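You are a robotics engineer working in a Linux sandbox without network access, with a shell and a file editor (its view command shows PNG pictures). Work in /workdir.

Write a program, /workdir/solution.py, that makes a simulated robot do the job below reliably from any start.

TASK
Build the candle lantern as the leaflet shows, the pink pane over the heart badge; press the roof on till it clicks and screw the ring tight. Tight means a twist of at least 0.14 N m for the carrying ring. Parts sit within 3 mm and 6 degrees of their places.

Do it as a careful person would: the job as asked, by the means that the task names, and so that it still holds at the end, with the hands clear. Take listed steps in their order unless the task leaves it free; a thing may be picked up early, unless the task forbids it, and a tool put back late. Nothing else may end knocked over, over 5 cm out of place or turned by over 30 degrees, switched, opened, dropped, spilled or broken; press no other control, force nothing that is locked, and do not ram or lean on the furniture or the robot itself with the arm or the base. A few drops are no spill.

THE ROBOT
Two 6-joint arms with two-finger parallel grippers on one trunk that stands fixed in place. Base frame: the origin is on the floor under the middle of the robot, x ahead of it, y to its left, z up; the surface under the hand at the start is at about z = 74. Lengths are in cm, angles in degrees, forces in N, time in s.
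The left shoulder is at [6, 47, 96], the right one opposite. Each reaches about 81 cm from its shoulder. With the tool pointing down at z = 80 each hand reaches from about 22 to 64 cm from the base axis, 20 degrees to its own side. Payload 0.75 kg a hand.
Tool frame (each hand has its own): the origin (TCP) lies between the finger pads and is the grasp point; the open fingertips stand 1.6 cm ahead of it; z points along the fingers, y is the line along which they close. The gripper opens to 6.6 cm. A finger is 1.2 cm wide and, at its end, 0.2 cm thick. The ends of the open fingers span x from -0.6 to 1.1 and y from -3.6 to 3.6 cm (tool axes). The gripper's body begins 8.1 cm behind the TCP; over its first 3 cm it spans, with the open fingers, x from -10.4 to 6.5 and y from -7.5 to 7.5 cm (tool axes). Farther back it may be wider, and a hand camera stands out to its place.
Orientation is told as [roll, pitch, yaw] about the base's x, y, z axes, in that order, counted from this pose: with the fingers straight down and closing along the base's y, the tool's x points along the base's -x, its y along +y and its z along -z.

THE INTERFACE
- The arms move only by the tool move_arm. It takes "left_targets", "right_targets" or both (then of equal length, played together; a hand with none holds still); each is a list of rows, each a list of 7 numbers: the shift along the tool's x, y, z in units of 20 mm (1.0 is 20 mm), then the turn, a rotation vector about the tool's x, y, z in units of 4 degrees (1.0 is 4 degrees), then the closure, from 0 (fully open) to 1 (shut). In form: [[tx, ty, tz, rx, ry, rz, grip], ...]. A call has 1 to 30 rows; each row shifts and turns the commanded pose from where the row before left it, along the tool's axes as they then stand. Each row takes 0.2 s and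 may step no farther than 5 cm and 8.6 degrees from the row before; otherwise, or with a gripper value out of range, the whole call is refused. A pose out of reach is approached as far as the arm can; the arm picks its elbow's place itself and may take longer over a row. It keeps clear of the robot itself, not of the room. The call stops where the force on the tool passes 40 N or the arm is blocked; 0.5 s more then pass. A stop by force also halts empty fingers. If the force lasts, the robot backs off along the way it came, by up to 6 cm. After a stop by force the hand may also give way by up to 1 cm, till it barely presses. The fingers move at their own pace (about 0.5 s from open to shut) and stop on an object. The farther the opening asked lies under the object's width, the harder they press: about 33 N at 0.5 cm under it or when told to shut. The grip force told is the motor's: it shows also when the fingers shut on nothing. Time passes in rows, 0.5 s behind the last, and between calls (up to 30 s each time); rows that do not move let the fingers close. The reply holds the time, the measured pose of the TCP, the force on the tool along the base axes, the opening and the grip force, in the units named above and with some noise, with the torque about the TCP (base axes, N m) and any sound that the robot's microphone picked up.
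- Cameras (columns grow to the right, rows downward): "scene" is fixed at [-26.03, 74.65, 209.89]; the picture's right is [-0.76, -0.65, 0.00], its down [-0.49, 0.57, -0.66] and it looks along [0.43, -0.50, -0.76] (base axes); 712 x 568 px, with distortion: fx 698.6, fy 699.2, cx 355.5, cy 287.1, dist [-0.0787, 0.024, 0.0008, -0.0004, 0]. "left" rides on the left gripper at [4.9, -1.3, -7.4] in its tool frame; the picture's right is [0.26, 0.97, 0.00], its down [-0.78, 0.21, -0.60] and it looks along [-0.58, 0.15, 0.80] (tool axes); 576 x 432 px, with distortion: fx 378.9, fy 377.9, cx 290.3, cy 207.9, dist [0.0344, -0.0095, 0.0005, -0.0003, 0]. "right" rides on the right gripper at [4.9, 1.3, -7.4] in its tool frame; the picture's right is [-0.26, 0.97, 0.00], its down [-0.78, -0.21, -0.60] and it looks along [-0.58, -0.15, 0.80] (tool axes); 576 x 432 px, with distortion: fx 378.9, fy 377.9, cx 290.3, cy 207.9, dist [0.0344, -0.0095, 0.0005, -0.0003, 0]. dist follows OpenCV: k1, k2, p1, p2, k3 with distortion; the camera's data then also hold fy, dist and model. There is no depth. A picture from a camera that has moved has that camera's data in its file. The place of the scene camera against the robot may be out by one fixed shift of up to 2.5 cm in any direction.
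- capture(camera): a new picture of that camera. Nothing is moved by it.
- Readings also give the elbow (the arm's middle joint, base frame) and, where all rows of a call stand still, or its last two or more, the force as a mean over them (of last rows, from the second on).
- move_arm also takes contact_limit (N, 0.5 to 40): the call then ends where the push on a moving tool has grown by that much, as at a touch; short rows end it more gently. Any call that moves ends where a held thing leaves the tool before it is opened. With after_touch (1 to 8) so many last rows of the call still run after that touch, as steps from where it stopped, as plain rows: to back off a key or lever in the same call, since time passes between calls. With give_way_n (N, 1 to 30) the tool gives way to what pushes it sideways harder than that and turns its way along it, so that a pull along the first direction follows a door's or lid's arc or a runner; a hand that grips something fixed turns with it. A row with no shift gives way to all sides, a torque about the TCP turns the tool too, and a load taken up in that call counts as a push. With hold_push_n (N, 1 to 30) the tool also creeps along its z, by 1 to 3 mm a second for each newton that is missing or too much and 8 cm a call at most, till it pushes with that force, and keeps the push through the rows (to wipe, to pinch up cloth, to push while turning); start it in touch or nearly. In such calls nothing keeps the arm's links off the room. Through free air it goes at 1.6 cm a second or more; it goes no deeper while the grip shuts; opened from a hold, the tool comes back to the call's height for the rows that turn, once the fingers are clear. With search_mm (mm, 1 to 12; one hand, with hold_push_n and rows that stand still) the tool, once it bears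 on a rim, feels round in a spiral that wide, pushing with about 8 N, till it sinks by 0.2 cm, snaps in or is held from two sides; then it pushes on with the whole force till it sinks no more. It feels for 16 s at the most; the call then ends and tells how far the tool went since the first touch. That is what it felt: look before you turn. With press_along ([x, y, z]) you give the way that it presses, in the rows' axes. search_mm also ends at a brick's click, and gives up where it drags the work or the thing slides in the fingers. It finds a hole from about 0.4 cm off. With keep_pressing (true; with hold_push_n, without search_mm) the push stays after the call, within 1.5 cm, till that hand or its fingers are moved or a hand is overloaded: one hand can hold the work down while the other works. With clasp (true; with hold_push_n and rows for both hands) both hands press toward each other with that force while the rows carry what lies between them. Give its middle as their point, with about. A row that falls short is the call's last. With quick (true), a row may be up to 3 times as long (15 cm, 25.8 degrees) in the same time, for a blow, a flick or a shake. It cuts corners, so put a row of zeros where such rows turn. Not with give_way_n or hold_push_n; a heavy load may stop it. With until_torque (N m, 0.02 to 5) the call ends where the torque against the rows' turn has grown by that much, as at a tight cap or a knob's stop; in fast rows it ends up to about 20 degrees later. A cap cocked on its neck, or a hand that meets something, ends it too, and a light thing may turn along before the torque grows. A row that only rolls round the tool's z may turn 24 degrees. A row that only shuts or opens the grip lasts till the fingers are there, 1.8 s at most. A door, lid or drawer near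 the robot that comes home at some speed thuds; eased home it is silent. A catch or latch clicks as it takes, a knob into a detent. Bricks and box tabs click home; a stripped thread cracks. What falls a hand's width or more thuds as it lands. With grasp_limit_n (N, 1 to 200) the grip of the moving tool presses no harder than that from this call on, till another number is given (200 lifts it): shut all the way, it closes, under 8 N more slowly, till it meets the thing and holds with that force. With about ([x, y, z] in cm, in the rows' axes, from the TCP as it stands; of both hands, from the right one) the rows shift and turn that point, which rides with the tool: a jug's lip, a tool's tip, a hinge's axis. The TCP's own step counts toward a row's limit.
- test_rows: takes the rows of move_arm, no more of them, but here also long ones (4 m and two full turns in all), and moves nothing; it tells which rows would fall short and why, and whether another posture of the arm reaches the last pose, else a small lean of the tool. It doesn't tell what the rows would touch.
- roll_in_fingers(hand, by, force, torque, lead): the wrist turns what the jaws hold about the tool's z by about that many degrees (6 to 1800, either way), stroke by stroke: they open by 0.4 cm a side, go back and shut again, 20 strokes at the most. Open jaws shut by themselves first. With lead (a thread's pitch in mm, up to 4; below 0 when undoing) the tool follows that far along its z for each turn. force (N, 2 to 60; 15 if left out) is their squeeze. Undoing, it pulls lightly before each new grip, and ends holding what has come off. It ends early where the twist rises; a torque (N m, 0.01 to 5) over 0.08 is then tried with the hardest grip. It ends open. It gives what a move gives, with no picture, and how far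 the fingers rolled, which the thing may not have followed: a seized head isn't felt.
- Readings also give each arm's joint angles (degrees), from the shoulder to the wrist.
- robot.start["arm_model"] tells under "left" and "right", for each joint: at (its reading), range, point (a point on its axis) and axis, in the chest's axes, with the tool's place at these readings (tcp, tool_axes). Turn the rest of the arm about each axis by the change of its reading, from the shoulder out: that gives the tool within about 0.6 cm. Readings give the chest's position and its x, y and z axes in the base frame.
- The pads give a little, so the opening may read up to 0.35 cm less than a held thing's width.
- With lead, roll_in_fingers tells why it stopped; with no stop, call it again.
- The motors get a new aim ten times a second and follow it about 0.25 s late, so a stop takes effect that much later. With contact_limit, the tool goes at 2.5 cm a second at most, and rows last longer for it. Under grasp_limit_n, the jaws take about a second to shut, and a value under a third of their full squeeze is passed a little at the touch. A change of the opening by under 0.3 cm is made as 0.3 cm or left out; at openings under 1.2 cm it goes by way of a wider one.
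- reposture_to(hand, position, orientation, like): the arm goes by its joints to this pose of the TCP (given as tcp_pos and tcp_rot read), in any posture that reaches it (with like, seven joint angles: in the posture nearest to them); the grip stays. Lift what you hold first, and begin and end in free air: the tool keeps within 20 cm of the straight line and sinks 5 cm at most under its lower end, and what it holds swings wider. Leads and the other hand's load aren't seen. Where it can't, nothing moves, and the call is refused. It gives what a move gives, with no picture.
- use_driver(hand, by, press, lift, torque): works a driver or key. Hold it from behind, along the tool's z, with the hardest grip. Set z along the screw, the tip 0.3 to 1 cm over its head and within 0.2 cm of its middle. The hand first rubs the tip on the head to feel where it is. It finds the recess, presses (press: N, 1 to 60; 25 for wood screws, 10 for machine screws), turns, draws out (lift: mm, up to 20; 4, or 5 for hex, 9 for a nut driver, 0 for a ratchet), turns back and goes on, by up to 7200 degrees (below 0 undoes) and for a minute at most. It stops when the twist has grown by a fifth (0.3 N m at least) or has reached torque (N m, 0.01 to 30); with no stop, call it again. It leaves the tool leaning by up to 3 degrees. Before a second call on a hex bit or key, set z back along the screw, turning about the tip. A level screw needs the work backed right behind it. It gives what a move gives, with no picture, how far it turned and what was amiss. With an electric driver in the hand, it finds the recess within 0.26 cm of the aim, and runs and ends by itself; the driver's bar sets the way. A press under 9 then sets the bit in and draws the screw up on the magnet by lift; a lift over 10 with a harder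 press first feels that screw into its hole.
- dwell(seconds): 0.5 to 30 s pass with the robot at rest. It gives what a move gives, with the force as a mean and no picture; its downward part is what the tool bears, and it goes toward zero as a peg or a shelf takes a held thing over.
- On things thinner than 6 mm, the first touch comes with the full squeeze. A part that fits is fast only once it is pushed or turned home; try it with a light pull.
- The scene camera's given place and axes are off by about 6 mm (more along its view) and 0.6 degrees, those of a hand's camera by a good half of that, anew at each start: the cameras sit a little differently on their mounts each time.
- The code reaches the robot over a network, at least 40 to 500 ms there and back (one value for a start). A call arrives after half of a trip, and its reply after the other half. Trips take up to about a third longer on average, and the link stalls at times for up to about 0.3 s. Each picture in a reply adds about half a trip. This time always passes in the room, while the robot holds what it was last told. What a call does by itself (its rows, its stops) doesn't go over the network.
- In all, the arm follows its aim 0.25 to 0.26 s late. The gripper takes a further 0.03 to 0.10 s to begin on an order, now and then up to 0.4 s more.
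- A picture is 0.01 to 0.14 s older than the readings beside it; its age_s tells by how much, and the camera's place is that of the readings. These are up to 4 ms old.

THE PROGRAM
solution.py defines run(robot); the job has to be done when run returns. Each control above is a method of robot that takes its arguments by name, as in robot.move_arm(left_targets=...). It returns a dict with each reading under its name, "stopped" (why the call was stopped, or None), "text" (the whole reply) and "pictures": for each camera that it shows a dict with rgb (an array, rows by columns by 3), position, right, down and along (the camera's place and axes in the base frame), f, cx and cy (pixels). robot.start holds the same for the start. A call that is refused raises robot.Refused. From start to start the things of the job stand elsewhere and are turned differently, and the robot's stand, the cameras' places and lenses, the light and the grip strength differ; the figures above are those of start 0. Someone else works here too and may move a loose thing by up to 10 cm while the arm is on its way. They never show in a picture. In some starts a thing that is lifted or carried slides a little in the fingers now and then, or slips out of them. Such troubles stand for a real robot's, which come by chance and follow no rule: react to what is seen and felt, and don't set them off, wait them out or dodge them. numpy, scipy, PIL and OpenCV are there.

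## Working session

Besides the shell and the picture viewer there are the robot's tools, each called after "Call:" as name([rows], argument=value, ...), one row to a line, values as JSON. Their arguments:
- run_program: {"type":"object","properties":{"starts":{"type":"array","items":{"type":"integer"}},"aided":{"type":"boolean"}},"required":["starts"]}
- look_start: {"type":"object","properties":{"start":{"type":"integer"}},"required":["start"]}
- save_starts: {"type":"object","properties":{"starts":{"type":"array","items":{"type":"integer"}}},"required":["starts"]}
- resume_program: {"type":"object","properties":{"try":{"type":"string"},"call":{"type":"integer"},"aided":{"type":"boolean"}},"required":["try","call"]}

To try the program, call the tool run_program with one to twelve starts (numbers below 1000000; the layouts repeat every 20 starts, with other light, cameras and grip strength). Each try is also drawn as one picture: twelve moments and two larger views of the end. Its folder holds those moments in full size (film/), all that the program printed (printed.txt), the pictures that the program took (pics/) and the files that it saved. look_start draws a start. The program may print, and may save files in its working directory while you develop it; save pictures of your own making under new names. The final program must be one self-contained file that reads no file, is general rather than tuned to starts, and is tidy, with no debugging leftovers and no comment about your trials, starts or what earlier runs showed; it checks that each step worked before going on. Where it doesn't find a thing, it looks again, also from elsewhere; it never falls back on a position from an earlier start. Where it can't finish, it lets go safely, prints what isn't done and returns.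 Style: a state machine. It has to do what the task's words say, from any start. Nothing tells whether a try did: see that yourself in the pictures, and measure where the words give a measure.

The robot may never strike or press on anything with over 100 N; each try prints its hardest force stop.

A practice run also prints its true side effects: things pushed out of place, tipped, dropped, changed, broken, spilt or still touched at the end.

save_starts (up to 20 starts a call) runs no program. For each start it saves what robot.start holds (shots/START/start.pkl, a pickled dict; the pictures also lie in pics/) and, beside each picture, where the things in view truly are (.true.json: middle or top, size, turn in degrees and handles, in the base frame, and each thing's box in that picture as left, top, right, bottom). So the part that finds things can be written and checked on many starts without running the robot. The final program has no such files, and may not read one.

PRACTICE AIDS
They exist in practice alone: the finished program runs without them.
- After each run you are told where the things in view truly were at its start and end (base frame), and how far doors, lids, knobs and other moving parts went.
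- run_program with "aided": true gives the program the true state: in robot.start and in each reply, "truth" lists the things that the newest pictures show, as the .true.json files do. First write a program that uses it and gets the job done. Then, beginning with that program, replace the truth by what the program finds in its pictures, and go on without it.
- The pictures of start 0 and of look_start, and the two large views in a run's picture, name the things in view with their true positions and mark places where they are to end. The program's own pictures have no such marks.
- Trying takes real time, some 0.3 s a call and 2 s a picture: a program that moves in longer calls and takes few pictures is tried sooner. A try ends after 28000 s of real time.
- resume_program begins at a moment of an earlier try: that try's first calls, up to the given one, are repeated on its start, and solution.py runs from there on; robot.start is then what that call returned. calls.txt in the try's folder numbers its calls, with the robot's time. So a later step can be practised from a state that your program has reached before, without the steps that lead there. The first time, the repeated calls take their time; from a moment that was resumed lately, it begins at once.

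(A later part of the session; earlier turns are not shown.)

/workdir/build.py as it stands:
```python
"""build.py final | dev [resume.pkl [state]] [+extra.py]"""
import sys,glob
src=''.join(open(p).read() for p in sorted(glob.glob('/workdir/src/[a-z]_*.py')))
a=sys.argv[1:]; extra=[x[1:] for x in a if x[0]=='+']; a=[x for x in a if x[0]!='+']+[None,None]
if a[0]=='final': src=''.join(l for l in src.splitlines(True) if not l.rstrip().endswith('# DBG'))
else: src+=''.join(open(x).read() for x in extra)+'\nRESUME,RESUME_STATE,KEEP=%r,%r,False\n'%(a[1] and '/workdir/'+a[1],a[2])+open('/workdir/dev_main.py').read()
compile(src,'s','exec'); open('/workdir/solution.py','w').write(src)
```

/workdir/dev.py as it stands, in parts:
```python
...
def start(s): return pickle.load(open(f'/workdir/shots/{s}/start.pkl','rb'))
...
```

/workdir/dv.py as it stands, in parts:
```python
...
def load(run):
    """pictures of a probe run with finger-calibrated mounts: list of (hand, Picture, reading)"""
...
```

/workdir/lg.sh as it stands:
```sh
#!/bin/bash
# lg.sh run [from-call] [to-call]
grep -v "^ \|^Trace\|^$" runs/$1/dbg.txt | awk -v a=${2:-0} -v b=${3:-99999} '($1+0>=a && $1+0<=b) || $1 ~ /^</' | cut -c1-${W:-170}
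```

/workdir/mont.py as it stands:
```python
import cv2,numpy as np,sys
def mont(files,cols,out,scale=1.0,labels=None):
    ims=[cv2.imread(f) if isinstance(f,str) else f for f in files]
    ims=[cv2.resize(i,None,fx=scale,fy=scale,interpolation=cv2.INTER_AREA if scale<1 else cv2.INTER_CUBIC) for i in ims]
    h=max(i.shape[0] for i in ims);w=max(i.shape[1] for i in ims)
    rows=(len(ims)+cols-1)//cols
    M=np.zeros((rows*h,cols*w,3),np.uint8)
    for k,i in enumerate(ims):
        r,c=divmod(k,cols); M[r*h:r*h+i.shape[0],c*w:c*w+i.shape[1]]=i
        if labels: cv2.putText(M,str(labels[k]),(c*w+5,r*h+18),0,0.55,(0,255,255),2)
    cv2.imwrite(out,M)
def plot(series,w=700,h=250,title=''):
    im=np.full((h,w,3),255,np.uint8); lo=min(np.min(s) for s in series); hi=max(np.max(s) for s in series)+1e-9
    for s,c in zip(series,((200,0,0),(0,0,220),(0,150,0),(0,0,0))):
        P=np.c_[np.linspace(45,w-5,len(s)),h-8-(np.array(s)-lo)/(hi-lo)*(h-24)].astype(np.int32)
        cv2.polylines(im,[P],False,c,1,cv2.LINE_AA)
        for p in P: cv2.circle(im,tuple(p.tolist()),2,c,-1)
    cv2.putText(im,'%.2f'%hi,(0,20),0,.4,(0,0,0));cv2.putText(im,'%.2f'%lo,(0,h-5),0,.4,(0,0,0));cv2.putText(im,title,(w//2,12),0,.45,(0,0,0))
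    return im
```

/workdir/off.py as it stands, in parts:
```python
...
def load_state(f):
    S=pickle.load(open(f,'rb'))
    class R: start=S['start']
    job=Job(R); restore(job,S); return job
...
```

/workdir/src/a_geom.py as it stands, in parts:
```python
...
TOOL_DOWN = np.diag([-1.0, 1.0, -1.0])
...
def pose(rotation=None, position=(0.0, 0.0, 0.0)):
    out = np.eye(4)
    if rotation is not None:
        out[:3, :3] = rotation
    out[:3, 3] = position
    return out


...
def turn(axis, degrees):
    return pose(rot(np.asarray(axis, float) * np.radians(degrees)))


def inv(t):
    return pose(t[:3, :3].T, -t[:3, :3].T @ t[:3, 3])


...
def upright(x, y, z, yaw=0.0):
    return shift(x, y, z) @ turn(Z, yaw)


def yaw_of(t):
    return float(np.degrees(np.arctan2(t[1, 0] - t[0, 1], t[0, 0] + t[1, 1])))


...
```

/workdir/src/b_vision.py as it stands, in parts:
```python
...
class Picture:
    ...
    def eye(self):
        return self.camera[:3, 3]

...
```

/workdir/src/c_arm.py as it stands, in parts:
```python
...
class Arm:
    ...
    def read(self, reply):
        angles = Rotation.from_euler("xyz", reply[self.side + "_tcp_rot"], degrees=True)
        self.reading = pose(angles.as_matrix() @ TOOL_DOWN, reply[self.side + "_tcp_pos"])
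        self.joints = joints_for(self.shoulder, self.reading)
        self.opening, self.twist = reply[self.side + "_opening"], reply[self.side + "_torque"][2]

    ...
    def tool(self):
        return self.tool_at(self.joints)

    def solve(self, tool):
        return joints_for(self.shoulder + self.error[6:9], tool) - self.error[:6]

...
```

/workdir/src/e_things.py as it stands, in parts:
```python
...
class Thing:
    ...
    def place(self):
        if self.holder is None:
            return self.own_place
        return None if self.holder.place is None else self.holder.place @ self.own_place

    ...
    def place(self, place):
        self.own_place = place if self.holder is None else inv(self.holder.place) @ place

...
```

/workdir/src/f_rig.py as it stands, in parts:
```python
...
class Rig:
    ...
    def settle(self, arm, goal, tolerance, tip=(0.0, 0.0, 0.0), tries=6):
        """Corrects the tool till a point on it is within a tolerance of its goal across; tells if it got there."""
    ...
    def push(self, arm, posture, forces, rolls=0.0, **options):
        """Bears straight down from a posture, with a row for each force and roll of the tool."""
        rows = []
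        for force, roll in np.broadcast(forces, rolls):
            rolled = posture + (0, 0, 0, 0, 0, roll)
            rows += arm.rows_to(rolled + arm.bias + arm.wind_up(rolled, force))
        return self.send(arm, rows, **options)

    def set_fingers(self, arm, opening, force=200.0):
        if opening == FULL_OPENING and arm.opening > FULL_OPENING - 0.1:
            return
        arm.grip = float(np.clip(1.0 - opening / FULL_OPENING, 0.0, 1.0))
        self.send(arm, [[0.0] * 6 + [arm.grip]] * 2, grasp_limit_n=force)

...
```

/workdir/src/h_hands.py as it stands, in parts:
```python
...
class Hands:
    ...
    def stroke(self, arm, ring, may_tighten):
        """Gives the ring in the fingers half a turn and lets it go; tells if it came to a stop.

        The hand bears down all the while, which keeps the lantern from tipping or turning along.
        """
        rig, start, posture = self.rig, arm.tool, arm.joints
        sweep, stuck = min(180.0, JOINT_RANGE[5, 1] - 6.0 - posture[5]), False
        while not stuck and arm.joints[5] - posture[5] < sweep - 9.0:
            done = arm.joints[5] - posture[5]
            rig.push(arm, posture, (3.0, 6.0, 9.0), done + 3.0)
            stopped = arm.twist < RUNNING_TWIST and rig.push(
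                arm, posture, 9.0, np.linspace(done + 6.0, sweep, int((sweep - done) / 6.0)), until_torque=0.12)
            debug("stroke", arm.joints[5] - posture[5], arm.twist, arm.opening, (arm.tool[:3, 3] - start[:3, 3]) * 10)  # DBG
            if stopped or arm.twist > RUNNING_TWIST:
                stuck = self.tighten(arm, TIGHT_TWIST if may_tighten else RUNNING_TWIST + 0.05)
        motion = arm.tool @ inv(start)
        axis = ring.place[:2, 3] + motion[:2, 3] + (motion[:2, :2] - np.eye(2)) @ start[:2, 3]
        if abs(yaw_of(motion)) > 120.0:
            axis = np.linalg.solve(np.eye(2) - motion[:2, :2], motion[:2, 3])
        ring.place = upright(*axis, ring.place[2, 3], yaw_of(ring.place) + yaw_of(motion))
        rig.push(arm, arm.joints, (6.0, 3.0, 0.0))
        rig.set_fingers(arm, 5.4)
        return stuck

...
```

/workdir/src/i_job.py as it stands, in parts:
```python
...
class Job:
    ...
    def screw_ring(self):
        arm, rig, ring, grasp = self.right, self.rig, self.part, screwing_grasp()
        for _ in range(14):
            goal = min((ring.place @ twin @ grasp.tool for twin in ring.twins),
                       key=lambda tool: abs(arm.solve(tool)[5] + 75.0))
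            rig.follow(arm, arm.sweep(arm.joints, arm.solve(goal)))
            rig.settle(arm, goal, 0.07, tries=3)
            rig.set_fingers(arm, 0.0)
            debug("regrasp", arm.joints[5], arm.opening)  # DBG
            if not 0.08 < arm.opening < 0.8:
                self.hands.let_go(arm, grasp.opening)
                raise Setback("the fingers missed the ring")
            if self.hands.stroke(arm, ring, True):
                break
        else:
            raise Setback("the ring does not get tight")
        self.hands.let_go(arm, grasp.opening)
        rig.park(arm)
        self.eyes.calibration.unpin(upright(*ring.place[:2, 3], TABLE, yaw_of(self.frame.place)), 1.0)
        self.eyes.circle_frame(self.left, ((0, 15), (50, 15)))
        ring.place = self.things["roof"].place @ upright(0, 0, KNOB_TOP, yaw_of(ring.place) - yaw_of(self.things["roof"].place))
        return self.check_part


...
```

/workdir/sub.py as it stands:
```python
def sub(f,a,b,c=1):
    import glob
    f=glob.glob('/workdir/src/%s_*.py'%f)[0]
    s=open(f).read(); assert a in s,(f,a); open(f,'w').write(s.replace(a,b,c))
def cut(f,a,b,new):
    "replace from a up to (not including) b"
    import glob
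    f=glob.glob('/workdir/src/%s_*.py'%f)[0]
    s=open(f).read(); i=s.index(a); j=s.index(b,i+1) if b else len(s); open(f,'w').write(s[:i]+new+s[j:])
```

View /workdir/v/a.png

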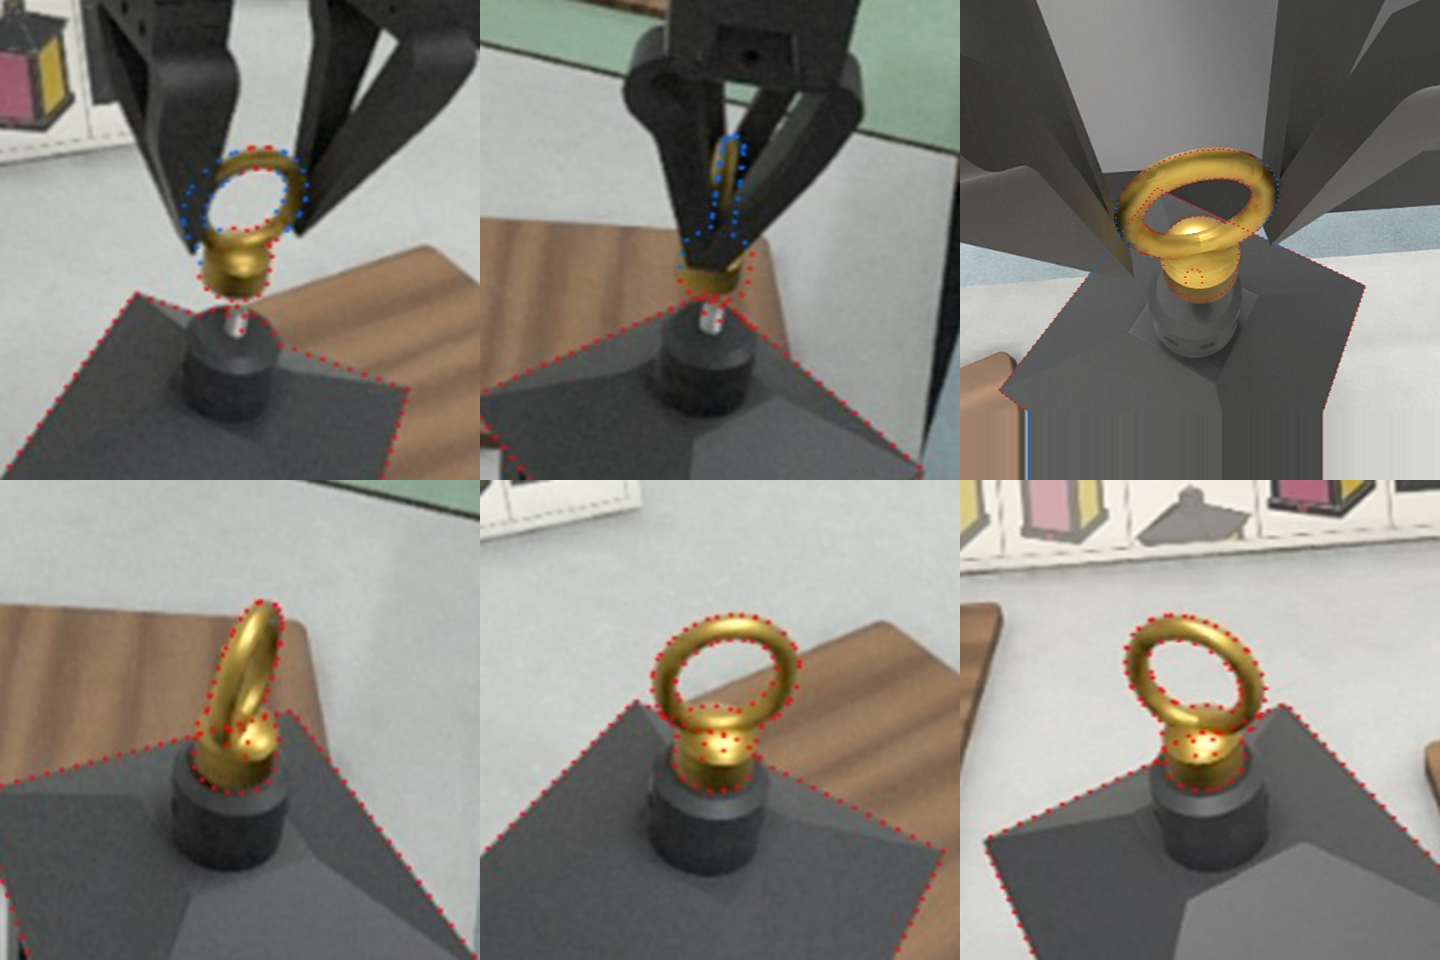

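```bash
cd /workdir && ls runs | tail -5; W=150 ./lg.sh 021_start0 | head -90; cat src/a_geom.py | head -110
```

```text
017_start0
018_start0
019_start0
020_start0
021_start0
334 0s == STATE fit_ring
344 726s gauge left 165 0.78 [-2.6 1.4 0.7 -0.2 -0.4 0.6] (38 1.00 [2.6 1.8 0.7 -0.8 -4.3 -1.1])
344 726s gauge left 135 0.79 [-1.6 2.7 0.1 -0.2 0.1 0.3] None
344 726s gauge right 128 0.83 [-1.1 0.4 0.3 -0.0 -0.1 0.2] (165 0.67 [-1.6 2.4 -3.0 0.7 -0.7 -2.3])
344 726s gauged [-0.1 2.2 -0.7 0.2 0.2 -2.1] [0.5 0.6 0.6 0.8 0.5 0.7]
347 731s hover [0.3 0.3 0.8]
348 733s sunk [0.7 1.7 -5.1]
351 744s stroke 179.54 0.05 3.25 [5.5 -4.7 -3.9]
353 747s == STATE screw_ring
358 756s regrasp -37.67 0.50
360 766s stroke 179.58 0.09 0.50 [-5.1 8.2 0.5]
364 777s regrasp -38.99 0.17
366 784s stroke 178.99 0.12 0.17 [1.1 -2.1 -0.6]
373 800s regrasp -39.17 0.43
375 808s stroke 179.23 0.07 0.42 [0.3 -0.1 -0.6]
381 821s regrasp -40.23 0.15
383 829s stroke 179.28 0.14 0.15 [4.0 -4.3 0.2]
388 841s regrasp -40.88 0.20
390 849s stroke 179.51 0.12 0.20 [-0.1 -0.4 -0.8]
396 862s regrasp -41.04 0.20
398 870s stroke 179.64 0.11 0.20 [0.8 0.5 -1.1]
405 885s regrasp -41.15 0.29
407 893s stroke 179.18 0.22 0.27 [7.0 -7.0 0.8]
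412 905s regrasp -41.36 0.49
414 909s REPLY move_arm stopped in row 6 (right hand): the torque grew by the amount asked; the commanded pose is now the measured one {}
414 909s stroke 25.90 -0.04 0.50 [-1.3 0.3 0.0]
416 911s tighten 0.23 0.23 0.50
417 912s tighten 0.37 0.96 0.50
418 913s tighten 0.47 1.73 0.50
425 926s sight left (206 0.66) 11.29 True
427 929s sight left (261 0.74) 6.57 True
428 934s == STATE check_part
432 942s gauge left 106 0.81 [-0.3 1.9 -0.3 -0.1 -0.0 -0.0] (40 0.61 [0.4 -1.0 -2.8 -0.4 0.3 7.3])
432 942s gauge left 113 0.90 [-0.9 0.9 -0.1 -0.2 -0.1 0.3] (93 0.82 [8.4 -3.8 -8.9 0.9 -0.0 6.6])
432 942s gauged [1.3 -1.0 -2.8 0.1 -0.7 6.1] [1.1 1.5 1.0 2.5 1.5 1.7]
432 942s sits ring left (0.32 6.19)
438 953s gauge right 153 0.92 [0.6 -0.8 0.0 0.2 -0.2 -0.0] (60 0.66 [1.1 0.9 -1.8 -0.1 0.3 4.6])
438 953s gauge right 117 0.91 [0.9 0.2 0.3 0.2 -0.0 -0.1] (91 0.84 [5.0 2.2 -5.1 0.7 -0.9 4.5])
438 953s gauged [1.0 0.6 -1.7 0.4 -0.5 3.5] [1.3 1.4 1.2 2.0 1.4 1.4]
438 953s sits ring right (0.19 3.57)
438 953s SITS ring True
438 953s == STATE finish
import functools
import itertools

import cv2
import numpy as np
from scipy.spatial import ConvexHull
from scipy.spatial.transform import Rotation

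# ----------------------------------------------------------------------------------------------
# Poses (4 x 4 matrices; centimetres, and degrees at the interfaces)
# ----------------------------------------------------------------------------------------------
X, Y, Z = np.eye(3)
TOOL_DOWN = np.diag([-1.0, 1.0, -1.0])


def unit(v):
    v = np.asarray(v, float)
    return v / np.maximum(np.linalg.norm(v, axis=-1, keepdims=True), 1e-12)


def norm(v):
    return float(np.linalg.norm(v))


def wrap(angle, period=360.0):
    return (angle + period / 2) % period - period / 2


def rot(vector):
    """Rotation matrix of a rotation vector in radians."""
    return cv2.Rodrigues(np.asarray(vector, float))[0]


def rotvec(matrix):
    return Rotation.from_matrix(matrix[:3, :3]).as_rotvec()


def pose(rotation=None, position=(0.0, 0.0, 0.0)):
    out = np.eye(4)
    if rotation is not None:
        out[:3, :3] = rotation
    out[:3, 3] = position
    return out


def shift(x=0.0, y=0.0, z=0.0):
    return pose(None, (x, y, z))


def turn(axis, degrees):
    return pose(rot(np.asarray(axis, float) * np.radians(degrees)))


def inv(t):
    return pose(t[:3, :3].T, -t[:3, :3].T @ t[:3, 3])


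def apply(t, points):
    return np.asarray(points, float) @ t[:3, :3].T + t[:3, 3]


def upright(x, y, z, yaw=0.0):
    return shift(x, y, z) @ turn(Z, yaw)


def yaw_of(t):
    return float(np.degrees(np.arctan2(t[1, 0] - t[0, 1], t[0, 0] + t[1, 1])))


def angle_between(a, b):
    return float(np.degrees(np.arccos(np.clip(unit(a) @ unit(b), -1.0, 1.0))))


def tilt_of(t):
    return angle_between(t[:3, 2], Z)


def swing(a, b):
    """The smallest rotation that takes direction a to direction b."""
    return rot(unit(np.cross(a, b)) * np.radians(angle_between(a, b)))


def frame_from(z, y, position=(0.0, 0.0, 0.0)):
    z = unit(z)
    x = unit(np.cross(y, z))
    return pose(np.column_stack([x, np.cross(z, x), z]), position)


def gap(a, b):
    """Distance and angle between two poses."""
    return norm(a[:3, 3] - b[:3, 3]), float(np.degrees(norm(rotvec(inv(a) @ b))))


def blend(a, b, share):
    return pose(a[:3, :3] @ rot(share * rotvec(inv(a) @ b)), a[:3, 3] + share * (b[:3, 3] - a[:3, 3]))


def in_radians(step):
    return np.concatenate([step[:3], np.radians(step[3:])])


def nudge(t, step):
    """Pose t moved by a small shift and turn, both in the parent's axes, about its own origin."""
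    return pose(rot(step[3:6]) @ t[:3, :3], t[:3, 3] + step[:3])


def offset(a, b):
    """The nudge that takes pose a to pose b."""
    return np.concatenate([b[:3, 3] - a[:3, 3], rotvec(b[:3, :3] @ a[:3, :3].T)])
```

```bash
cd /workdir && cat > p3.py <<'E'
from off import *
job=load_state('runs/021_start0/state_353.pkl'); a=job.right
L=pickle.load(open('runs/021_start0/log.pkl','rb'))
c0=job.things['roof'].place[:3,3]
for n,name,k,r in L:
    if 'right_targets' in k and 345<n<420:
        a.read(r); T=a.tool
        print(n,len(k['right_targets']),'xyz',((T[:3,3]-c0)*10).round(1),'yaw %.0f'%yaw_of(T@pose(TOOL_DOWN)),'tilt',(np.degrees(T[:2,2])).round(1),'op %.2f'%a.opening)
E
python p3.py
```

```text
346 4 xyz [-1.7 -2.2 97.9] yaw -167 tilt [ 0.4 -0.4] op 3.28
347 4 xyz [-1.3 -2.5 97.2] yaw -167 tilt [ 0.5 -0.5] op 3.28
348 6 xyz [-2.6 -2.4 91.3] yaw -167 tilt [ 0.3 -0.3] op 3.28
350 3 xyz [-3.  -3.2 89.2] yaw -170 tilt [ 0.2 -0.5] op 3.28
351 30 xyz [ 2.9 -7.3 87.6] yaw 13 tilt [ 0.3 -1. ] op 3.25
352 3 xyz [ 2.4 -8.6 87.5] yaw 12 tilt [ 0.1 -1.3] op 3.23
353 2 xyz [ 2.5 -8.6 87.5] yaw 12 tilt [ 0.1 -1.4] op 5.45
354 16 xyz [  4.5 -16.9  93. ] yaw 101 tilt [-0.1  0.3] op 5.45
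355 4 xyz [  3.5 -15.8  91.9] yaw 101 tilt [ 0.2 -0.3] op 5.45
356 4 xyz [  4.1 -14.9  91.7] yaw 101 tilt [-0.  0.] op 5.45
357 4 xyz [  4.9 -15.9  92.1] yaw 100 tilt [ 0.3 -0.3] op 5.45
358 2 xyz [  2.8 -15.7  92. ] yaw 101 tilt [ 0.2 -0.4] op 0.50
359 3 xyz [  2.7 -15.9  92. ] yaw 98 tilt [ 0.  -0.5] op 0.50
360 30 xyz [-2.3 -7.4 92.5] yaw -78 tilt [0.3 0.7] op 0.50
361 3 xyz [-1.3 -7.1 92.5] yaw -78 tilt [0.5 0.8] op 0.50
362 2 xyz [-1.2 -6.8 92.1] yaw -78 tilt [0.6 0.9] op 5.40
363 29 xyz [ 4.3 -9.2 92. ] yaw 102 tilt [ 0.  -0.2] op 5.40
364 2 xyz [ 1.8 -7.8 92.7] yaw 102 tilt [-0.2 -0.1] op 0.17
365 3 xyz [ 1.8 -8.  92.6] yaw 100 tilt [-0.1 -0. ] op 0.17
366 30 xyz [ 2.9 -9.9 92.1] yaw -77 tilt [-0.2 -0.1] op 0.17
367 3 xyz [  2.6 -10.1  92. ] yaw -77 tilt [-0.3 -0.1] op 0.17
368 2 xyz [ 3.  -9.6 92. ] yaw -77 tilt [-0.1  0.1] op 5.38
369 29 xyz [ -0.7 -11.4  88.8] yaw 103 tilt [-0.  -0.4] op 5.38
370 4 xyz [-0.2 -8.9 93. ] yaw 103 tilt [0.1 0.3] op 5.38
371 4 xyz [-0.2 -9.5 92.6] yaw 103 tilt [0.2 0.1] op 5.38
372 4 xyz [ -0.8 -10.6  89.9] yaw 103 tilt [ 0.  -0.1] op 5.38
373 2 xyz [  1.  -10.   90.1] yaw 103 tilt [0.1 0.2] op 0.43
374 3 xyz [ 1.5 -9.8 90. ] yaw 100 tilt [0.2 0.3] op 0.43
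375 30 xyz [  1.3 -10.1  89.5] yaw -77 tilt [0.1 0.3] op 0.42
376 3 xyz [  1.2 -10.1  89.5] yaw -77 tilt [0.1 0.3] op 0.42
377 2 xyz [ 1.5 -8.7 89.3] yaw -77 tilt [0.1 0.7] op 5.38
378 29 xyz [ 4.3 -5.5 92.7] yaw 104 tilt [0.3 0.1] op 5.38
379 4 xyz [ 2.6 -8.2 88. ] yaw 103 tilt [-0.1 -0.5] op 5.38
380 4 xyz [ 2.7 -5.5 91.8] yaw 103 tilt [-0.1  0.1] op 5.38
381 2 xyz [ 2.  -4.9 91.4] yaw 104 tilt [-0.   0.1] op 0.15
382 3 xyz [ 1.9 -5.2 91.3] yaw 101 tilt [-0.   0.1] op 0.15
383 30 xyz [ 6.  -9.2 91.6] yaw -76 tilt [ 0.  -0.5] op 0.15
384 3 xyz [ 5.4 -9.5 91.2] yaw -76 tilt [-0.1 -0.6] op 0.15
385 2 xyz [ 6.7 -8.3 91.4] yaw -76 tilt [ 0.3 -0.3] op 5.40
386 29 xyz [ 4.6 -9.3 92. ] yaw 104 tilt [0.1 0.1] op 5.40
387 4 xyz [  3.4 -10.   92. ] yaw 104 tilt [-0.3  0. ] op 5.40
388 2 xyz [ 1.9 -9.2 92.5] yaw 104 tilt [-0.2 -0.1] op 0.20
389 3 xyz [ 1.8 -9.1 92.4] yaw 101 tilt [-0.1  0. ] op 0.20
390 30 xyz [ 1.8 -9.6 91.7] yaw -75 tilt [-0.1 -0.2] op 0.20
391 3 xyz [ 1.7 -9.6 91.7] yaw -76 tilt [-0.1 -0.2] op 0.20
392 2 xyz [ 1.7 -9.7 91.8] yaw -76 tilt [-0.1 -0.2] op 5.39
393 29 xyz [ -0.1 -13.5  91.7] yaw 104 tilt [ 0.  -0.2] op 5.39
394 4 xyz [  0.  -12.9  91.8] yaw 104 tilt [-0. -0.] op 5.39
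395 4 xyz [  0.1 -12.3  92. ] yaw 104 tilt [0.  0.2] op 5.39
396 2 xyz [  0.4 -11.1  92.3] yaw 104 tilt [-0.   0.5] op 0.20
397 3 xyz [  0.8 -10.   91.9] yaw 101 tilt [0.2 0.8] op 0.20
398 30 xyz [  1.2 -10.6  91.2] yaw -75 tilt [0.1 0.7] op 0.20
399 3 xyz [  1.2 -10.3  91.1] yaw -76 tilt [0.1 0.8] op 0.20
400 2 xyz [  1.4 -10.7  91.3] yaw -76 tilt [0.1 0.6] op 5.40
401 29 xyz [ 3.   1.1 92.5] yaw 105 tilt [0.2 0.4] op 5.40
402 4 xyz [-0.5 -0.9 88. ] yaw 105 tilt [-0.1 -0.1] op 5.40
403 4 xyz [ 3.4 -1.7 88.6] yaw 104 tilt [-0. -0.] op 5.40
404 4 xyz [ 2.6  0.  92. ] yaw 105 tilt [0.1 0.3] op 5.40
405 2 xyz [ 0.9 -0.9 91.8] yaw 105 tilt [-0.3 -0.1] op 0.29
406 3 xyz [ 0.4 -1.1 91.3] yaw 102 tilt [-0.5 -0.4] op 0.28
407 30 xyz [ 7.8 -8.  92.6] yaw -75 tilt [-0.2 -0.8] op 0.27
408 3 xyz [ 6.9 -8.1 92.6] yaw -75 tilt [-0.5 -1. ] op 0.27
409 2 xyz [ 6.9 -8.3 92.4] yaw -75 tilt [-0.5 -1. ] op 5.40
410 29 xyz [ -0.4 -13.1  90. ] yaw 105 tilt [-0.1 -0.1] op 5.40
411 4 xyz [  0.  -12.3  90.8] yaw 105 tilt [-0. -0.] op 5.40
412 2 xyz [  0.6 -12.2  91.2] yaw 105 tilt [0.1 0.1] op 0.49
413 3 xyz [  1.  -12.2  91.2] yaw 102 tilt [0.2 0.1] op 0.49
414 30 xyz [ -0.7 -11.9  91.2] yaw 79 tilt [0.1 0.1] op 0.50
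415 3 xyz [ -0.7 -12.1  91.2] yaw 79 tilt [0.2 0.1] op 0.50
416 1 xyz [ -0.6 -12.   91.2] yaw 79 tilt [0.2 0.1] op 0.50
417 1 xyz [ -0.5 -12.   91.2] yaw 78 tilt [0.3 0.1] op 0.50
418 1 xyz [ -0.4 -12.   91.2] yaw 77 tilt [0.3 0.1] op 0.50
419 3 xyz [ -0.6 -11.9  91.1] yaw 78 tilt [0.4 0.1] op 0.50
```

```bash
cd /workdir && cat > p3.py <<'E'
from sub import *
cut('h','        motion = arm.tool @ inv(start)','        rig.push(arm, arm.joints, (6.0, 3.0, 0.0))','''        turned, before, after = yaw_of(arm.tool @ inv(start)), start[:2, 3], arm.tool[:2, 3]
        axis, spin = ring.place[:2, 3] + after - before, turn(Z, turned)[:2, :2]
        if abs(turned) > 120.0:
            axis = np.linalg.solve(np.eye(2) - spin, after - spin @ before)
        ring.place = upright(*axis, ring.place[2, 3], yaw_of(ring.place) + turned)
''')
sub('i','rig.settle(arm, goal, 0.07, tries=3)\n            rig.set_fingers(arm, 0.0)','rig.settle(arm, goal, 0.12, tries=2)\n            rig.set_fingers(arm, 0.0)')
E
python p3.py && python build.py dev
```

```text
(no output)
```

Call:
run_program(starts=[28,29,38,30,21,22,23,24,25,27,31,32])

```text
start 28: the program ran to its end; ended at 1382 s after 556 calls; force stops 0; side effects: none; picture: runs/022_start28/film.png
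truly, at the start (base frame, cm): lantern frame middle [38.9, -0.8, 79.9], turned -31.0 degrees; pink pane middle [43.7, 20.6, 80.3], turned -73.0 degrees; yellow pane middle [34.1, 17.7, 80.3], turned -73.0 degrees; blue pane middle [48.5, 22.0, 80.3], turned -73.0 degrees; green pane middle [38.9, 19.2, 80.3], turned -73.0 degrees; lantern roof middle [41.8, -20.7, 78.3], turned -52.0 degrees; pane board middle [41.3, 19.9, 75.5], turned -73.0 degrees; roof board middle [32.1, -23.4, 75.0], turned -79.0 degrees; lantern leaflet middle [68.3, -3.7, 87.3], turned -98.0 degrees
truly, at the end (base frame, cm): lantern frame middle [29.8, 1.1, 79.9], turned -17.0 degrees; pink pane middle [28.7, -2.6, 80.6], turned -18.0 degrees; blue pane middle [31.0, 5.0, 80.6], turned -17.0 degrees; green pane middle [26.0, 2.4, 80.6], turned -107.0 degrees; lantern roof middle [29.8, 1.2, 88.3], turned 73.0 degrees; roof board middle [32.1, -23.4, 75.0], turned -79.0 degrees; pane board middle [41.3, 20.0, 75.5], turned -73.0 degrees
Setback: the ring is not to be found.
Setback: the ring is not to be found.
Setback: the ring is not to be found.
Setback: the ring is not to be found.
Setback: the ring is not to be found.
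Setback: the ring is not to be found.
Not done: the ring.
calls 556 t 1382

start 29: the program ran to its end; ended at 1244 s after 525 calls; force stops 0; side effects: none; picture: runs/022_start29/film.png
truly, at the start (base frame, cm): lantern frame middle [51.6, -2.9, 79.9], turned -9.0 degrees; cream lantern candle middle [32.3, -19.1, 75.9], turned 75.0 degrees; pink pane middle [47.5, 19.2, 80.3], turned -91.0 degrees; yellow pane middle [37.5, 19.4, 80.3], turned -91.0 degrees; blue pane middle [52.5, 19.1, 80.3], turned -91.0 degrees; green pane middle [42.5, 19.3, 80.3], turned -91.0 degrees; lantern roof middle [50.1, -24.2, 78.3], turned 58.0 degrees; carrying ring middle [42.4, -36.8, 75.4], turned 48.0 degrees; pane board middle [45.0, 19.2, 75.5], turned -91.0 degrees; roof board middle [48.7, -26.7, 75.0], turned -82.0 degrees
truly, at the end (base frame, cm): lantern frame middle [37.6, -2.5, 79.9], turned -20.0 degrees; pink pane middle [36.2, -6.2, 80.6], turned -20.0 degrees; yellow pane middle [41.3, -3.8, 80.6], turned 70.0 degrees; green pane middle [33.9, -1.1, 80.6], turned -111.0 degrees; lantern roof middle [37.6, -2.4, 88.3], turned 70.0 degrees; carrying ring middle [37.6, -2.4, 92.9], turned -96.0 degrees; roof board middle [48.7, -26.7, 75.0], turned -82.0 degrees; pane board middle [45.0, 19.3, 75.5], turned -91.0 degrees
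Setback: the frame is no longer where it was.
The lantern is built.
calls 525 t 1244

start 38: the program ran to its end; ended at 687 s after 269 calls; force stops 0; side effects: none; picture: runs/022_start38/film.png
truly, at the start (base frame, cm): lantern frame middle [42.9, -11.3, 79.9], turned 14.0 degrees; cream lantern candle middle [31.2, -20.8, 75.9], turned 10.0 degrees; pink pane middle [38.4, 5.7, 80.3], turned -82.0 degrees; yellow pane middle [28.5, 4.4, 80.3], turned -82.0 degrees; blue pane middle [43.4, 6.4, 80.3], turned -82.0 degrees; green pane middle [33.5, 5.0, 80.3], turned -82.0 degrees; lantern roof middle [38.7, -34.2, 78.5], turned 158.0 degrees; carrying ring middle [54.1, -32.2, 74.7], turned -14.0 degrees; pane board middle [36.0, 5.4, 75.5], turned -82.0 degrees; roof board middle [40.7, -32.0, 75.0], turned -88.0 degrees; lantern leaflet middle [71.4, 1.3, 87.3], turned -72.0 degrees
truly, at the end (base frame, cm): lantern frame middle [28.5, -10.6, 79.9], turned -3.0 degrees; cream lantern candle middle [28.5, -10.4, 78.5], turned -141.0 degrees; pink pane middle [38.4, 5.7, 80.3], turned -82.0 degrees; yellow pane middle [28.5, 4.4, 80.3], turned -82.0 degrees; blue pane middle [43.4, 6.4, 80.3], turned -82.0 degrees; green pane middle [33.5, 5.0, 80.3], turned -82.0 degrees; lantern roof middle [38.7, -34.2, 78.5], turned 158.0 degrees; carrying ring middle [54.1, -32.2, 74.7], turned -14.0 degrees; roof board middle [40.7, -32.0, 75.0], turned -88.0 degrees
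Setback: the pink pane is out of reach.
Setback: the pink pane is out of reach.
Setback: the pink pane is out of reach.
Setback: the pink pane is out of reach.
Setback: the pink pane is out of reach.
Setback: the pink pane is out of reach.
Not done: the pink pane, the yellow pane, the blue pane, the green pane, the roof, the ring.
calls 269 t 687

start 30: the program ran to its end; ended at 2201 s after 1021 calls; force stops 0; side effects: none; picture: runs/022_start30/film.png
truly, at the start (base frame, cm): lantern frame middle [54.6, -10.4, 79.9], turned -32.0 degrees; cream lantern candle middle [30.9, -42.2, 75.9], turned 145.0 degrees; pink pane middle [49.6, 13.1, 80.3], turned -108.0 degrees; yellow pane middle [40.1, 16.2, 80.3], turned -108.0 degrees; blue pane middle [54.4, 11.6, 80.3], turned -108.0 degrees; green pane middle [44.8, 14.7, 80.3], turned -108.0 degrees; lantern roof middle [56.6, -39.1, 78.3], turned 171.0 degrees; carrying ring middle [41.3, -36.5, 76.0], turned -173.0 degrees; roof board middle [47.3, -33.2, 75.0], turned -110.0 degrees
truly, at the end (base frame, cm): lantern frame middle [33.6, -3.3, 79.9], turned -23.0 degrees; pink pane middle [32.2, -6.9, 80.6], turned -23.0 degrees; blue pane middle [35.2, 0.5, 80.6], turned -23.0 degrees; green pane middle [30.0, -1.6, 80.6], turned -113.0 degrees; lantern roof middle [33.7, -3.2, 88.3], turned 68.0 degrees; carrying ring middle [33.7, -3.2, 92.9], turned -87.0 degrees; roof board middle [47.3, -32.7, 75.0], turned -111.0 degrees
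Setback: the right arm was stopped: stopped in row 5 (right hand): the held thing left the tool; the commanded pose is now the measured one.
Setback: the right arm was stopped: stopped in row 7 (right hand): the held thing left the tool; the commanded pose is now the measured one.
Setback: the right arm was stopped: stopped in row 8 (right hand): the held thing left the tool; the commanded pose is now the measured one.
The lantern is built.
calls 1021 t 2201

start 21: the program ran to its end; ended at 829 s after 340 calls; force stops 0; side effects: pane board tipped; pane board on the floor; lantern frame is still touched; picture: runs/022_start21/film.png
truly, at the start (base frame, cm): lantern frame middle [48.7, -4.4, 79.9], turned 151.0 degrees; cream lantern candle middle [37.6, -21.7, 78.1], turned 81.0 degrees; pink pane middle [50.3, 24.0, 80.3], turned -77.0 degrees; yellow pane middle [40.5, 21.7, 80.3], turned -77.0 degrees; blue pane middle [55.1, 25.1, 80.3], turned -77.0 degrees; green pane middle [45.4, 22.8, 80.3], turned -77.0 degrees; lantern roof middle [51.9, -28.6, 78.3], turned -128.0 degrees; carrying ring middle [35.2, -32.5, 75.0], turned -126.0 degrees; pane board middle [47.8, 23.4, 75.5], turned -77.0 degrees; roof board middle [44.6, -24.1, 75.0], turned -102.0 degrees
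truly, at the end (base frame, cm): lantern frame middle [23.9, -24.4, 79.6], turned 160.0 degrees; cream lantern candle middle [24.0, -24.6, 78.2], turned -118.0 degrees; pink pane middle [25.0, -20.8, 80.5], turned -20.0 degrees; yellow pane middle [20.0, -23.2, 79.7], turned 70.0 degrees; blue pane middle [58.7, 27.5, 74.1], turned -76.0 degrees; green pane middle [34.5, 7.5, 74.1], turned -108.0 degrees; lantern roof middle [51.9, -28.6, 78.3], turned -128.0 degrees; carrying ring middle [35.2, -32.5, 75.0], turned -126.0 degrees; roof board middle [44.6, -24.1, 75.0], turned -102.0 degrees
Setback: the pink pane is no longer where it was.
Setback: the yellow pane is no longer where it was.
Setback: the yellow pane is no longer where it was.
Setback: the blue pane is no longer where it was.
Setback: the frame is not where it was.
Setback: the frame is not in sight.
Setback: the frame is not in sight.
Setback: the frame is not in sight.
Setback: the frame is not in sight.
Not done: the blue pane, the green pane, the roof, the ring.
calls 340 t 829

start 22: the program ran to its end; ended at 1132 s after 509 calls; force stops 0; side effects: none; picture: runs/022_start22/film.png
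truly, at the start (base frame, cm): lantern frame middle [31.9, -0.7, 79.9], turned 95.0 degrees; cream lantern candle middle [43.6, -14.6, 75.9], turned -162.0 degrees; pink pane middle [38.8, 15.9, 80.3], turned -104.0 degrees; yellow pane middle [29.1, 18.3, 80.3], turned -104.0 degrees; blue pane middle [43.6, 14.6, 80.3], turned -104.0 degrees; green pane middle [33.9, 17.1, 80.3], turned -104.0 degrees; lantern roof middle [46.1, -39.0, 78.1], turned -122.0 degrees; carrying ring middle [29.2, -28.5, 75.9], turned -82.0 degrees; pane board middle [36.4, 16.5, 75.5], turned -104.0 degrees; roof board middle [38.6, -30.7, 75.0], turned -73.0 degrees; lantern leaflet middle [67.1, -13.7, 87.3], turned -96.0 degrees
truly, at the end (base frame, cm): lantern frame middle [29.0, -1.2, 79.9], turned 78.0 degrees; yellow pane middle [29.8, 2.7, 80.6], turned -12.0 degrees; blue pane middle [25.0, -0.3, 80.6], turned 79.0 degrees; green pane middle [28.2, -5.1, 80.6], turned -11.0 degrees; lantern roof middle [28.9, -1.2, 88.3], turned -102.0 degrees; carrying ring middle [29.2, -28.5, 75.9], turned -82.0 degrees; roof board middle [38.6, -30.7, 75.0], turned -73.0 degrees; pane board middle [36.3, 16.6, 75.5], turned -104.0 degrees
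Setback: the right arm finds no free way.
Setback: the roof is not to be found.
Setback: the frame is not in sight.
Setback: the frame is not in sight.
Setback: the frame is not in sight.
Setback: the frame is not in sight.
Not done: the roof, the ring.
calls 509 t 1132

start 23: the program ran to its end; ended at 4098 s after 1816 calls; force stops 0; side effects: none; picture: runs/022_start23/film.png
truly, at the start (base frame, cm): lantern frame middle [50.2, 7.9, 79.9], turned 130.0 degrees; cream lantern candle middle [34.9, -9.2, 78.1], turned -16.0 degrees; pink pane middle [41.5, 30.3, 80.3], turned -59.0 degrees; yellow pane middle [33.0, 25.1, 80.3], turned -59.0 degrees; blue pane middle [45.8, 32.9, 80.3], turned -59.0 degrees; green pane middle [37.2, 27.7, 80.3], turned -59.0 degrees; lantern roof middle [50.3, -18.6, 78.3], turned 81.0 degrees; carrying ring middle [46.4, -8.7, 75.3], turned 174.0 degrees; pane board middle [39.4, 29.0, 75.5], turned -59.0 degrees; roof board middle [39.3, -16.9, 75.0], turned -101.0 degrees; lantern leaflet middle [77.2, 17.1, 87.3], turned -107.0 degrees
truly, at the end (base frame, cm): lantern frame middle [32.1, 0.4, 79.9], turned 173.0 degrees; pink pane middle [32.6, 4.3, 80.6], turned 173.0 degrees; yellow pane middle [28.1, 0.7, 80.6], turned -97.0 degrees; blue pane middle [31.6, -3.7, 80.6], turned 173.0 degrees; lantern roof middle [32.1, 0.3, 88.3], turned 83.0 degrees; carrying ring middle [37.6, -20.6, 75.9], turned 23.0 degrees; pane board middle [39.3, 29.1, 75.5], turned -59.0 degrees
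Setback: the right arm was stopped: stopped in row 6 (right hand): the held thing left the tool; the commanded pose is now the measured one.
Setback: the right arm was stopped: stopped in row 5 (right hand): the held thing left the tool; the commanded pose is now the measured one.
Setback: the right arm was stopped: stopped in row 5 (right hand): the held thing left the tool; the commanded pose is now the measured one.
Setback: the right arm was stopped: stopped in row 6 (right hand): the held thing left the tool; the commanded pose is now the measured one.
Setback: the right arm was stopped: stopped in row 5 (right hand): the held thing left the tool; the commanded pose is now the measured one.
Setback: the fingers missed the ring.
Not done: the ring.
calls 1816 t 4098

start 24: the program ran to its end; ended at 2448 s after 1217 calls; force stops 0; side effects: none; picture: runs/022_start24/film.png
truly, at the start (base frame, cm): lantern frame middle [46.5, 1.0, 79.9], turned 162.0 degrees; cream lantern candle middle [30.2, -17.0, 78.1], turned 145.0 degrees; pink pane middle [51.4, 19.0, 80.3], turned -93.0 degrees; yellow pane middle [41.5, 19.5, 80.3], turned -93.0 degrees; blue pane middle [56.4, 18.8, 80.3], turned -93.0 degrees; green pane middle [46.4, 19.3, 80.3], turned -93.0 degrees; lantern roof middle [49.2, -13.4, 77.9], turned -3.0 degrees; carrying ring middle [32.3, -34.0, 75.0], turned -114.0 degrees; roof board middle [39.8, -23.1, 75.0], turned -84.0 degrees; pane board middle [48.9, 19.1, 75.5], turned -93.0 degrees; lantern leaflet middle [75.5, -5.3, 87.3], turned -96.0 degrees
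truly, at the end (base frame, cm): lantern frame middle [33.1, -1.5, 79.9], turned 162.0 degrees; pink pane middle [34.3, 2.2, 80.6], turned -18.0 degrees; yellow pane middle [29.3, -0.4, 80.6], turned 72.0 degrees; blue pane middle [31.8, -5.4, 80.6], turned -18.0 degrees; lantern roof middle [33.0, -1.6, 88.3], turned -18.0 degrees; carrying ring middle [39.8, -25.9, 75.9], turned -1.0 degrees; roof board middle [40.9, -22.2, 75.0], turned -84.0 degrees
Setback: the right arm was stopped: stopped in row 8 (right hand): the held thing left the tool; the commanded pose is now the measured one.
Setback: the right arm was stopped: stopped in row 14 (right hand): the held thing left the tool; the commanded pose is now the measured one.
Setback: the right arm was stopped: stopped in row 5 (right hand): the held thing left the tool; the commanded pose is now the measured one.
Setback: the right arm was stopped: stopped in row 5 (right hand): the held thing left the tool; the commanded pose is now the measured one.
Setback: the right arm was stopped: stopped in row 5 (right hand): the held thing left the tool; the commanded pose is now the measured one.
Setback: the right arm was stopped: stopped in row 5 (right hand): the held thing left the tool; the commanded pose is now the measured one.
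Not done: the ring.
calls 1217 t 2448

start 25: the program ran to its end; ended at 1165 s after 577 calls; force stops 0; side effects: none; picture: runs/022_start25/film.png
truly, at the start (base frame, cm): lantern frame middle [54.6, -2.2, 79.9], turned -50.0 degrees; cream lantern candle middle [40.4, -16.3, 78.1], turned 54.0 degrees; pink pane middle [41.4, 22.4, 80.3], turned -110.0 degrees; yellow pane middle [32.0, 25.7, 80.3], turned -110.0 degrees; blue pane middle [46.1, 20.7, 80.3], turned -110.0 degrees; green pane middle [36.7, 24.0, 80.3], turned -110.0 degrees; lantern roof middle [50.7, -30.3, 78.3], turned -142.0 degrees; carrying ring middle [35.5, -30.0, 75.6], turned -163.0 degrees; pane board middle [39.1, 23.2, 75.5], turned -110.0 degrees; roof board middle [45.0, -24.0, 75.0], turned -105.0 degrees
truly, at the end (base frame, cm): lantern frame middle [33.4, -1.5, 79.9], turned -21.0 degrees; pink pane middle [32.0, -5.1, 80.6], turned -21.0 degrees; blue pane middle [34.9, 2.3, 80.6], turned 159.0 degrees; green pane middle [29.7, 0.1, 80.6], turned 69.0 degrees; lantern roof middle [33.4, -1.4, 88.3], turned 159.0 degrees; carrying ring middle [35.6, -29.8, 75.3], turned -167.0 degrees; pane board middle [39.0, 23.2, 75.5], turned -110.0 degrees; roof board middle [45.7, -22.3, 75.0], turned -106.0 degrees
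Setback: the yellow pane does not go into its place.
Setback: the fingers missed the ring.
Setback: the ring lies where the hand cannot take it.
Setback: the ring is not to be found.
Setback: the ring is not to be found.
Setback: the ring is not to be found.
Setback: the ring is not to be found.
Not done: the ring.
calls 577 t 1165

start 27: the program ran to its end; ended at 2405 s after 985 calls; force stops 0; side effects: none; picture: runs/022_start27/film.png
truly, at the start (base frame, cm): lantern frame middle [48.1, -3.7, 79.9], turned -42.0 degrees; cream lantern candle middle [35.2, -34.0, 76.9], turned 122.0 degrees; pink pane middle [47.0, 27.0, 80.3], turned -100.0 degrees; yellow pane middle [37.2, 28.8, 80.3], turned -100.0 degrees; blue pane middle [51.9, 26.1, 80.3], turned -100.0 degrees; green pane middle [42.1, 27.9, 80.3], turned -100.0 degrees; lantern roof middle [53.1, -22.5, 78.3], turned -50.0 degrees; carrying ring middle [31.5, -20.7, 75.3], turned -96.0 degrees; roof board middle [43.8, -24.3, 75.0], turned -95.0 degrees; pane board middle [44.5, 27.4, 75.5], turned -100.0 degrees
truly, at the end (base frame, cm): lantern frame middle [33.2, -1.6, 79.9], turned -12.0 degrees; pink pane middle [32.4, -5.4, 80.6], turned -12.0 degrees; yellow pane middle [37.1, -2.3, 80.6], turned -102.0 degrees; blue pane middle [34.1, 2.3, 80.6], turned 168.0 degrees; lantern roof middle [33.2, -1.5, 88.3], turned -12.0 degrees; carrying ring middle [37.1, -22.5, 75.9], turned 117.0 degrees; pane board middle [44.4, 27.5, 75.5], turned -100.0 degrees; roof board middle [43.9, -24.0, 75.0], turned -95.0 degrees
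Setback: the green pane does not go into its place.
Setback: the right arm was stopped: stopped in row 5 (right hand): the held thing left the tool; the commanded pose is now the measured one.
Setback: the right arm was stopped: stopped in row 7 (right hand): the held thing left the tool; the commanded pose is now the measured one.
Setback: the right arm was stopped: stopped in row 5 (right hand): the held thing left the tool; the commanded pose is now the measured one.
Setback: the right arm was stopped: stopped in row 10 (right hand): the held thing left the tool; the commanded pose is now the measured one.
Setback: the right arm was stopped: stopped in row 5 (right hand): the held thing left the tool; the commanded pose is now the measured one.
Setback: the right arm was stopped: stopped in row 6 (right hand): the held thing left the tool; the commanded pose is now the measured one.
Not done: the ring.
calls 985 t 2405

start 31: the program ran to its end; ended at 2172 s after 1062 calls; force stops 0; side effects: none; picture: runs/022_start31/film.png
truly, at the start (base frame, cm): lantern frame middle [43.6, 3.3, 79.9], turned 10.0 degrees; cream lantern candle middle [33.7, -19.0, 78.1], turned -91.0 degrees; pink pane middle [45.6, 32.4, 80.3], turned -77.0 degrees; yellow pane middle [35.8, 30.1, 80.3], turned -77.0 degrees; blue pane middle [50.4, 33.5, 80.3], turned -77.0 degrees; green pane middle [40.7, 31.3, 80.3], turned -77.0 degrees; lantern roof middle [50.9, -15.6, 78.3], turned 57.0 degrees; carrying ring middle [44.9, -25.0, 75.7], turned -20.0 degrees; roof board middle [43.8, -16.1, 75.0], turned -110.0 degrees; pane board middle [43.1, 31.8, 75.5], turned -77.0 degrees; lantern leaflet middle [75.0, 9.8, 87.3], turned -96.0 degrees
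truly, at the end (base frame, cm): lantern frame middle [33.7, 1.5, 79.9], turned -12.0 degrees; pink pane middle [32.9, -2.3, 80.6], turned -12.0 degrees; blue pane middle [34.6, 5.5, 80.6], turned -12.0 degrees; green pane middle [29.8, 2.4, 80.6], turned 78.0 degrees; lantern roof middle [33.8, 1.6, 88.3], turned 78.0 degrees; carrying ring middle [33.8, 1.6, 92.9], turned -104.0 degrees; pane board middle [42.9, 31.8, 75.5], turned -77.0 degrees
Setback: the right arm was stopped: stopped in row 8 (right hand): the held thing left the tool; the commanded pose is now the measured one.
Setback: a move is out of the right arm's reach.
Setback: the ring is not to be found.
Setback: the ring is not to be found.
Setback: the ring is not to be found.
Setback: the ring is not to be found.
Not done: the ring.
calls 1062 t 2172

start 32: the program ran to its end; ended at 1266 s after 570 calls; force stops 0; side effects: none; picture: runs/022_start32/film.png
truly, at the start (base frame, cm): lantern frame middle [34.0, 0.6, 79.9], turned -107.0 degrees; cream lantern candle middle [50.3, -26.6, 76.9], turned 53.0 degrees; pink pane middle [42.5, 21.3, 80.3], turned -92.0 degrees; yellow pane middle [32.5, 21.6, 80.3], turned -92.0 degrees; blue pane middle [47.5, 21.2, 80.3], turned -92.0 degrees; green pane middle [37.5, 21.5, 80.3], turned -92.0 degrees; lantern roof middle [31.8, -22.5, 78.3], turned -108.0 degrees; carrying ring middle [44.1, -38.4, 75.1], turned 49.0 degrees; pane board middle [40.0, 21.4, 75.5], turned -92.0 degrees; roof board middle [37.0, -29.1, 75.0], turned -77.0 degrees; lantern leaflet middle [67.3, -14.7, 87.3], turned -85.0 degrees
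truly, at the end (base frame, cm): lantern frame middle [28.9, -2.2, 79.9], turned -113.0 degrees; pink pane middle [25.4, -0.7, 80.6], turned 67.0 degrees; yellow pane middle [27.5, -5.9, 80.6], turned 157.0 degrees; blue pane middle [32.7, -3.8, 80.6], turned -113.0 degrees; green pane middle [30.6, 1.4, 80.6], turned 157.0 degrees; lantern roof middle [29.0, -2.3, 88.3], turned 157.0 degrees; carrying ring middle [29.0, -2.3, 92.9], turned -85.0 degrees; roof board middle [37.0, -29.1, 75.0], turned -77.0 degrees; pane board middle [39.9, 21.4, 75.5], turned -92.0 degrees
Setback: the blue pane does not go into its place.
Setback: the blue pane does not go into its place.
The lantern is built.
calls 570 t 1266
```

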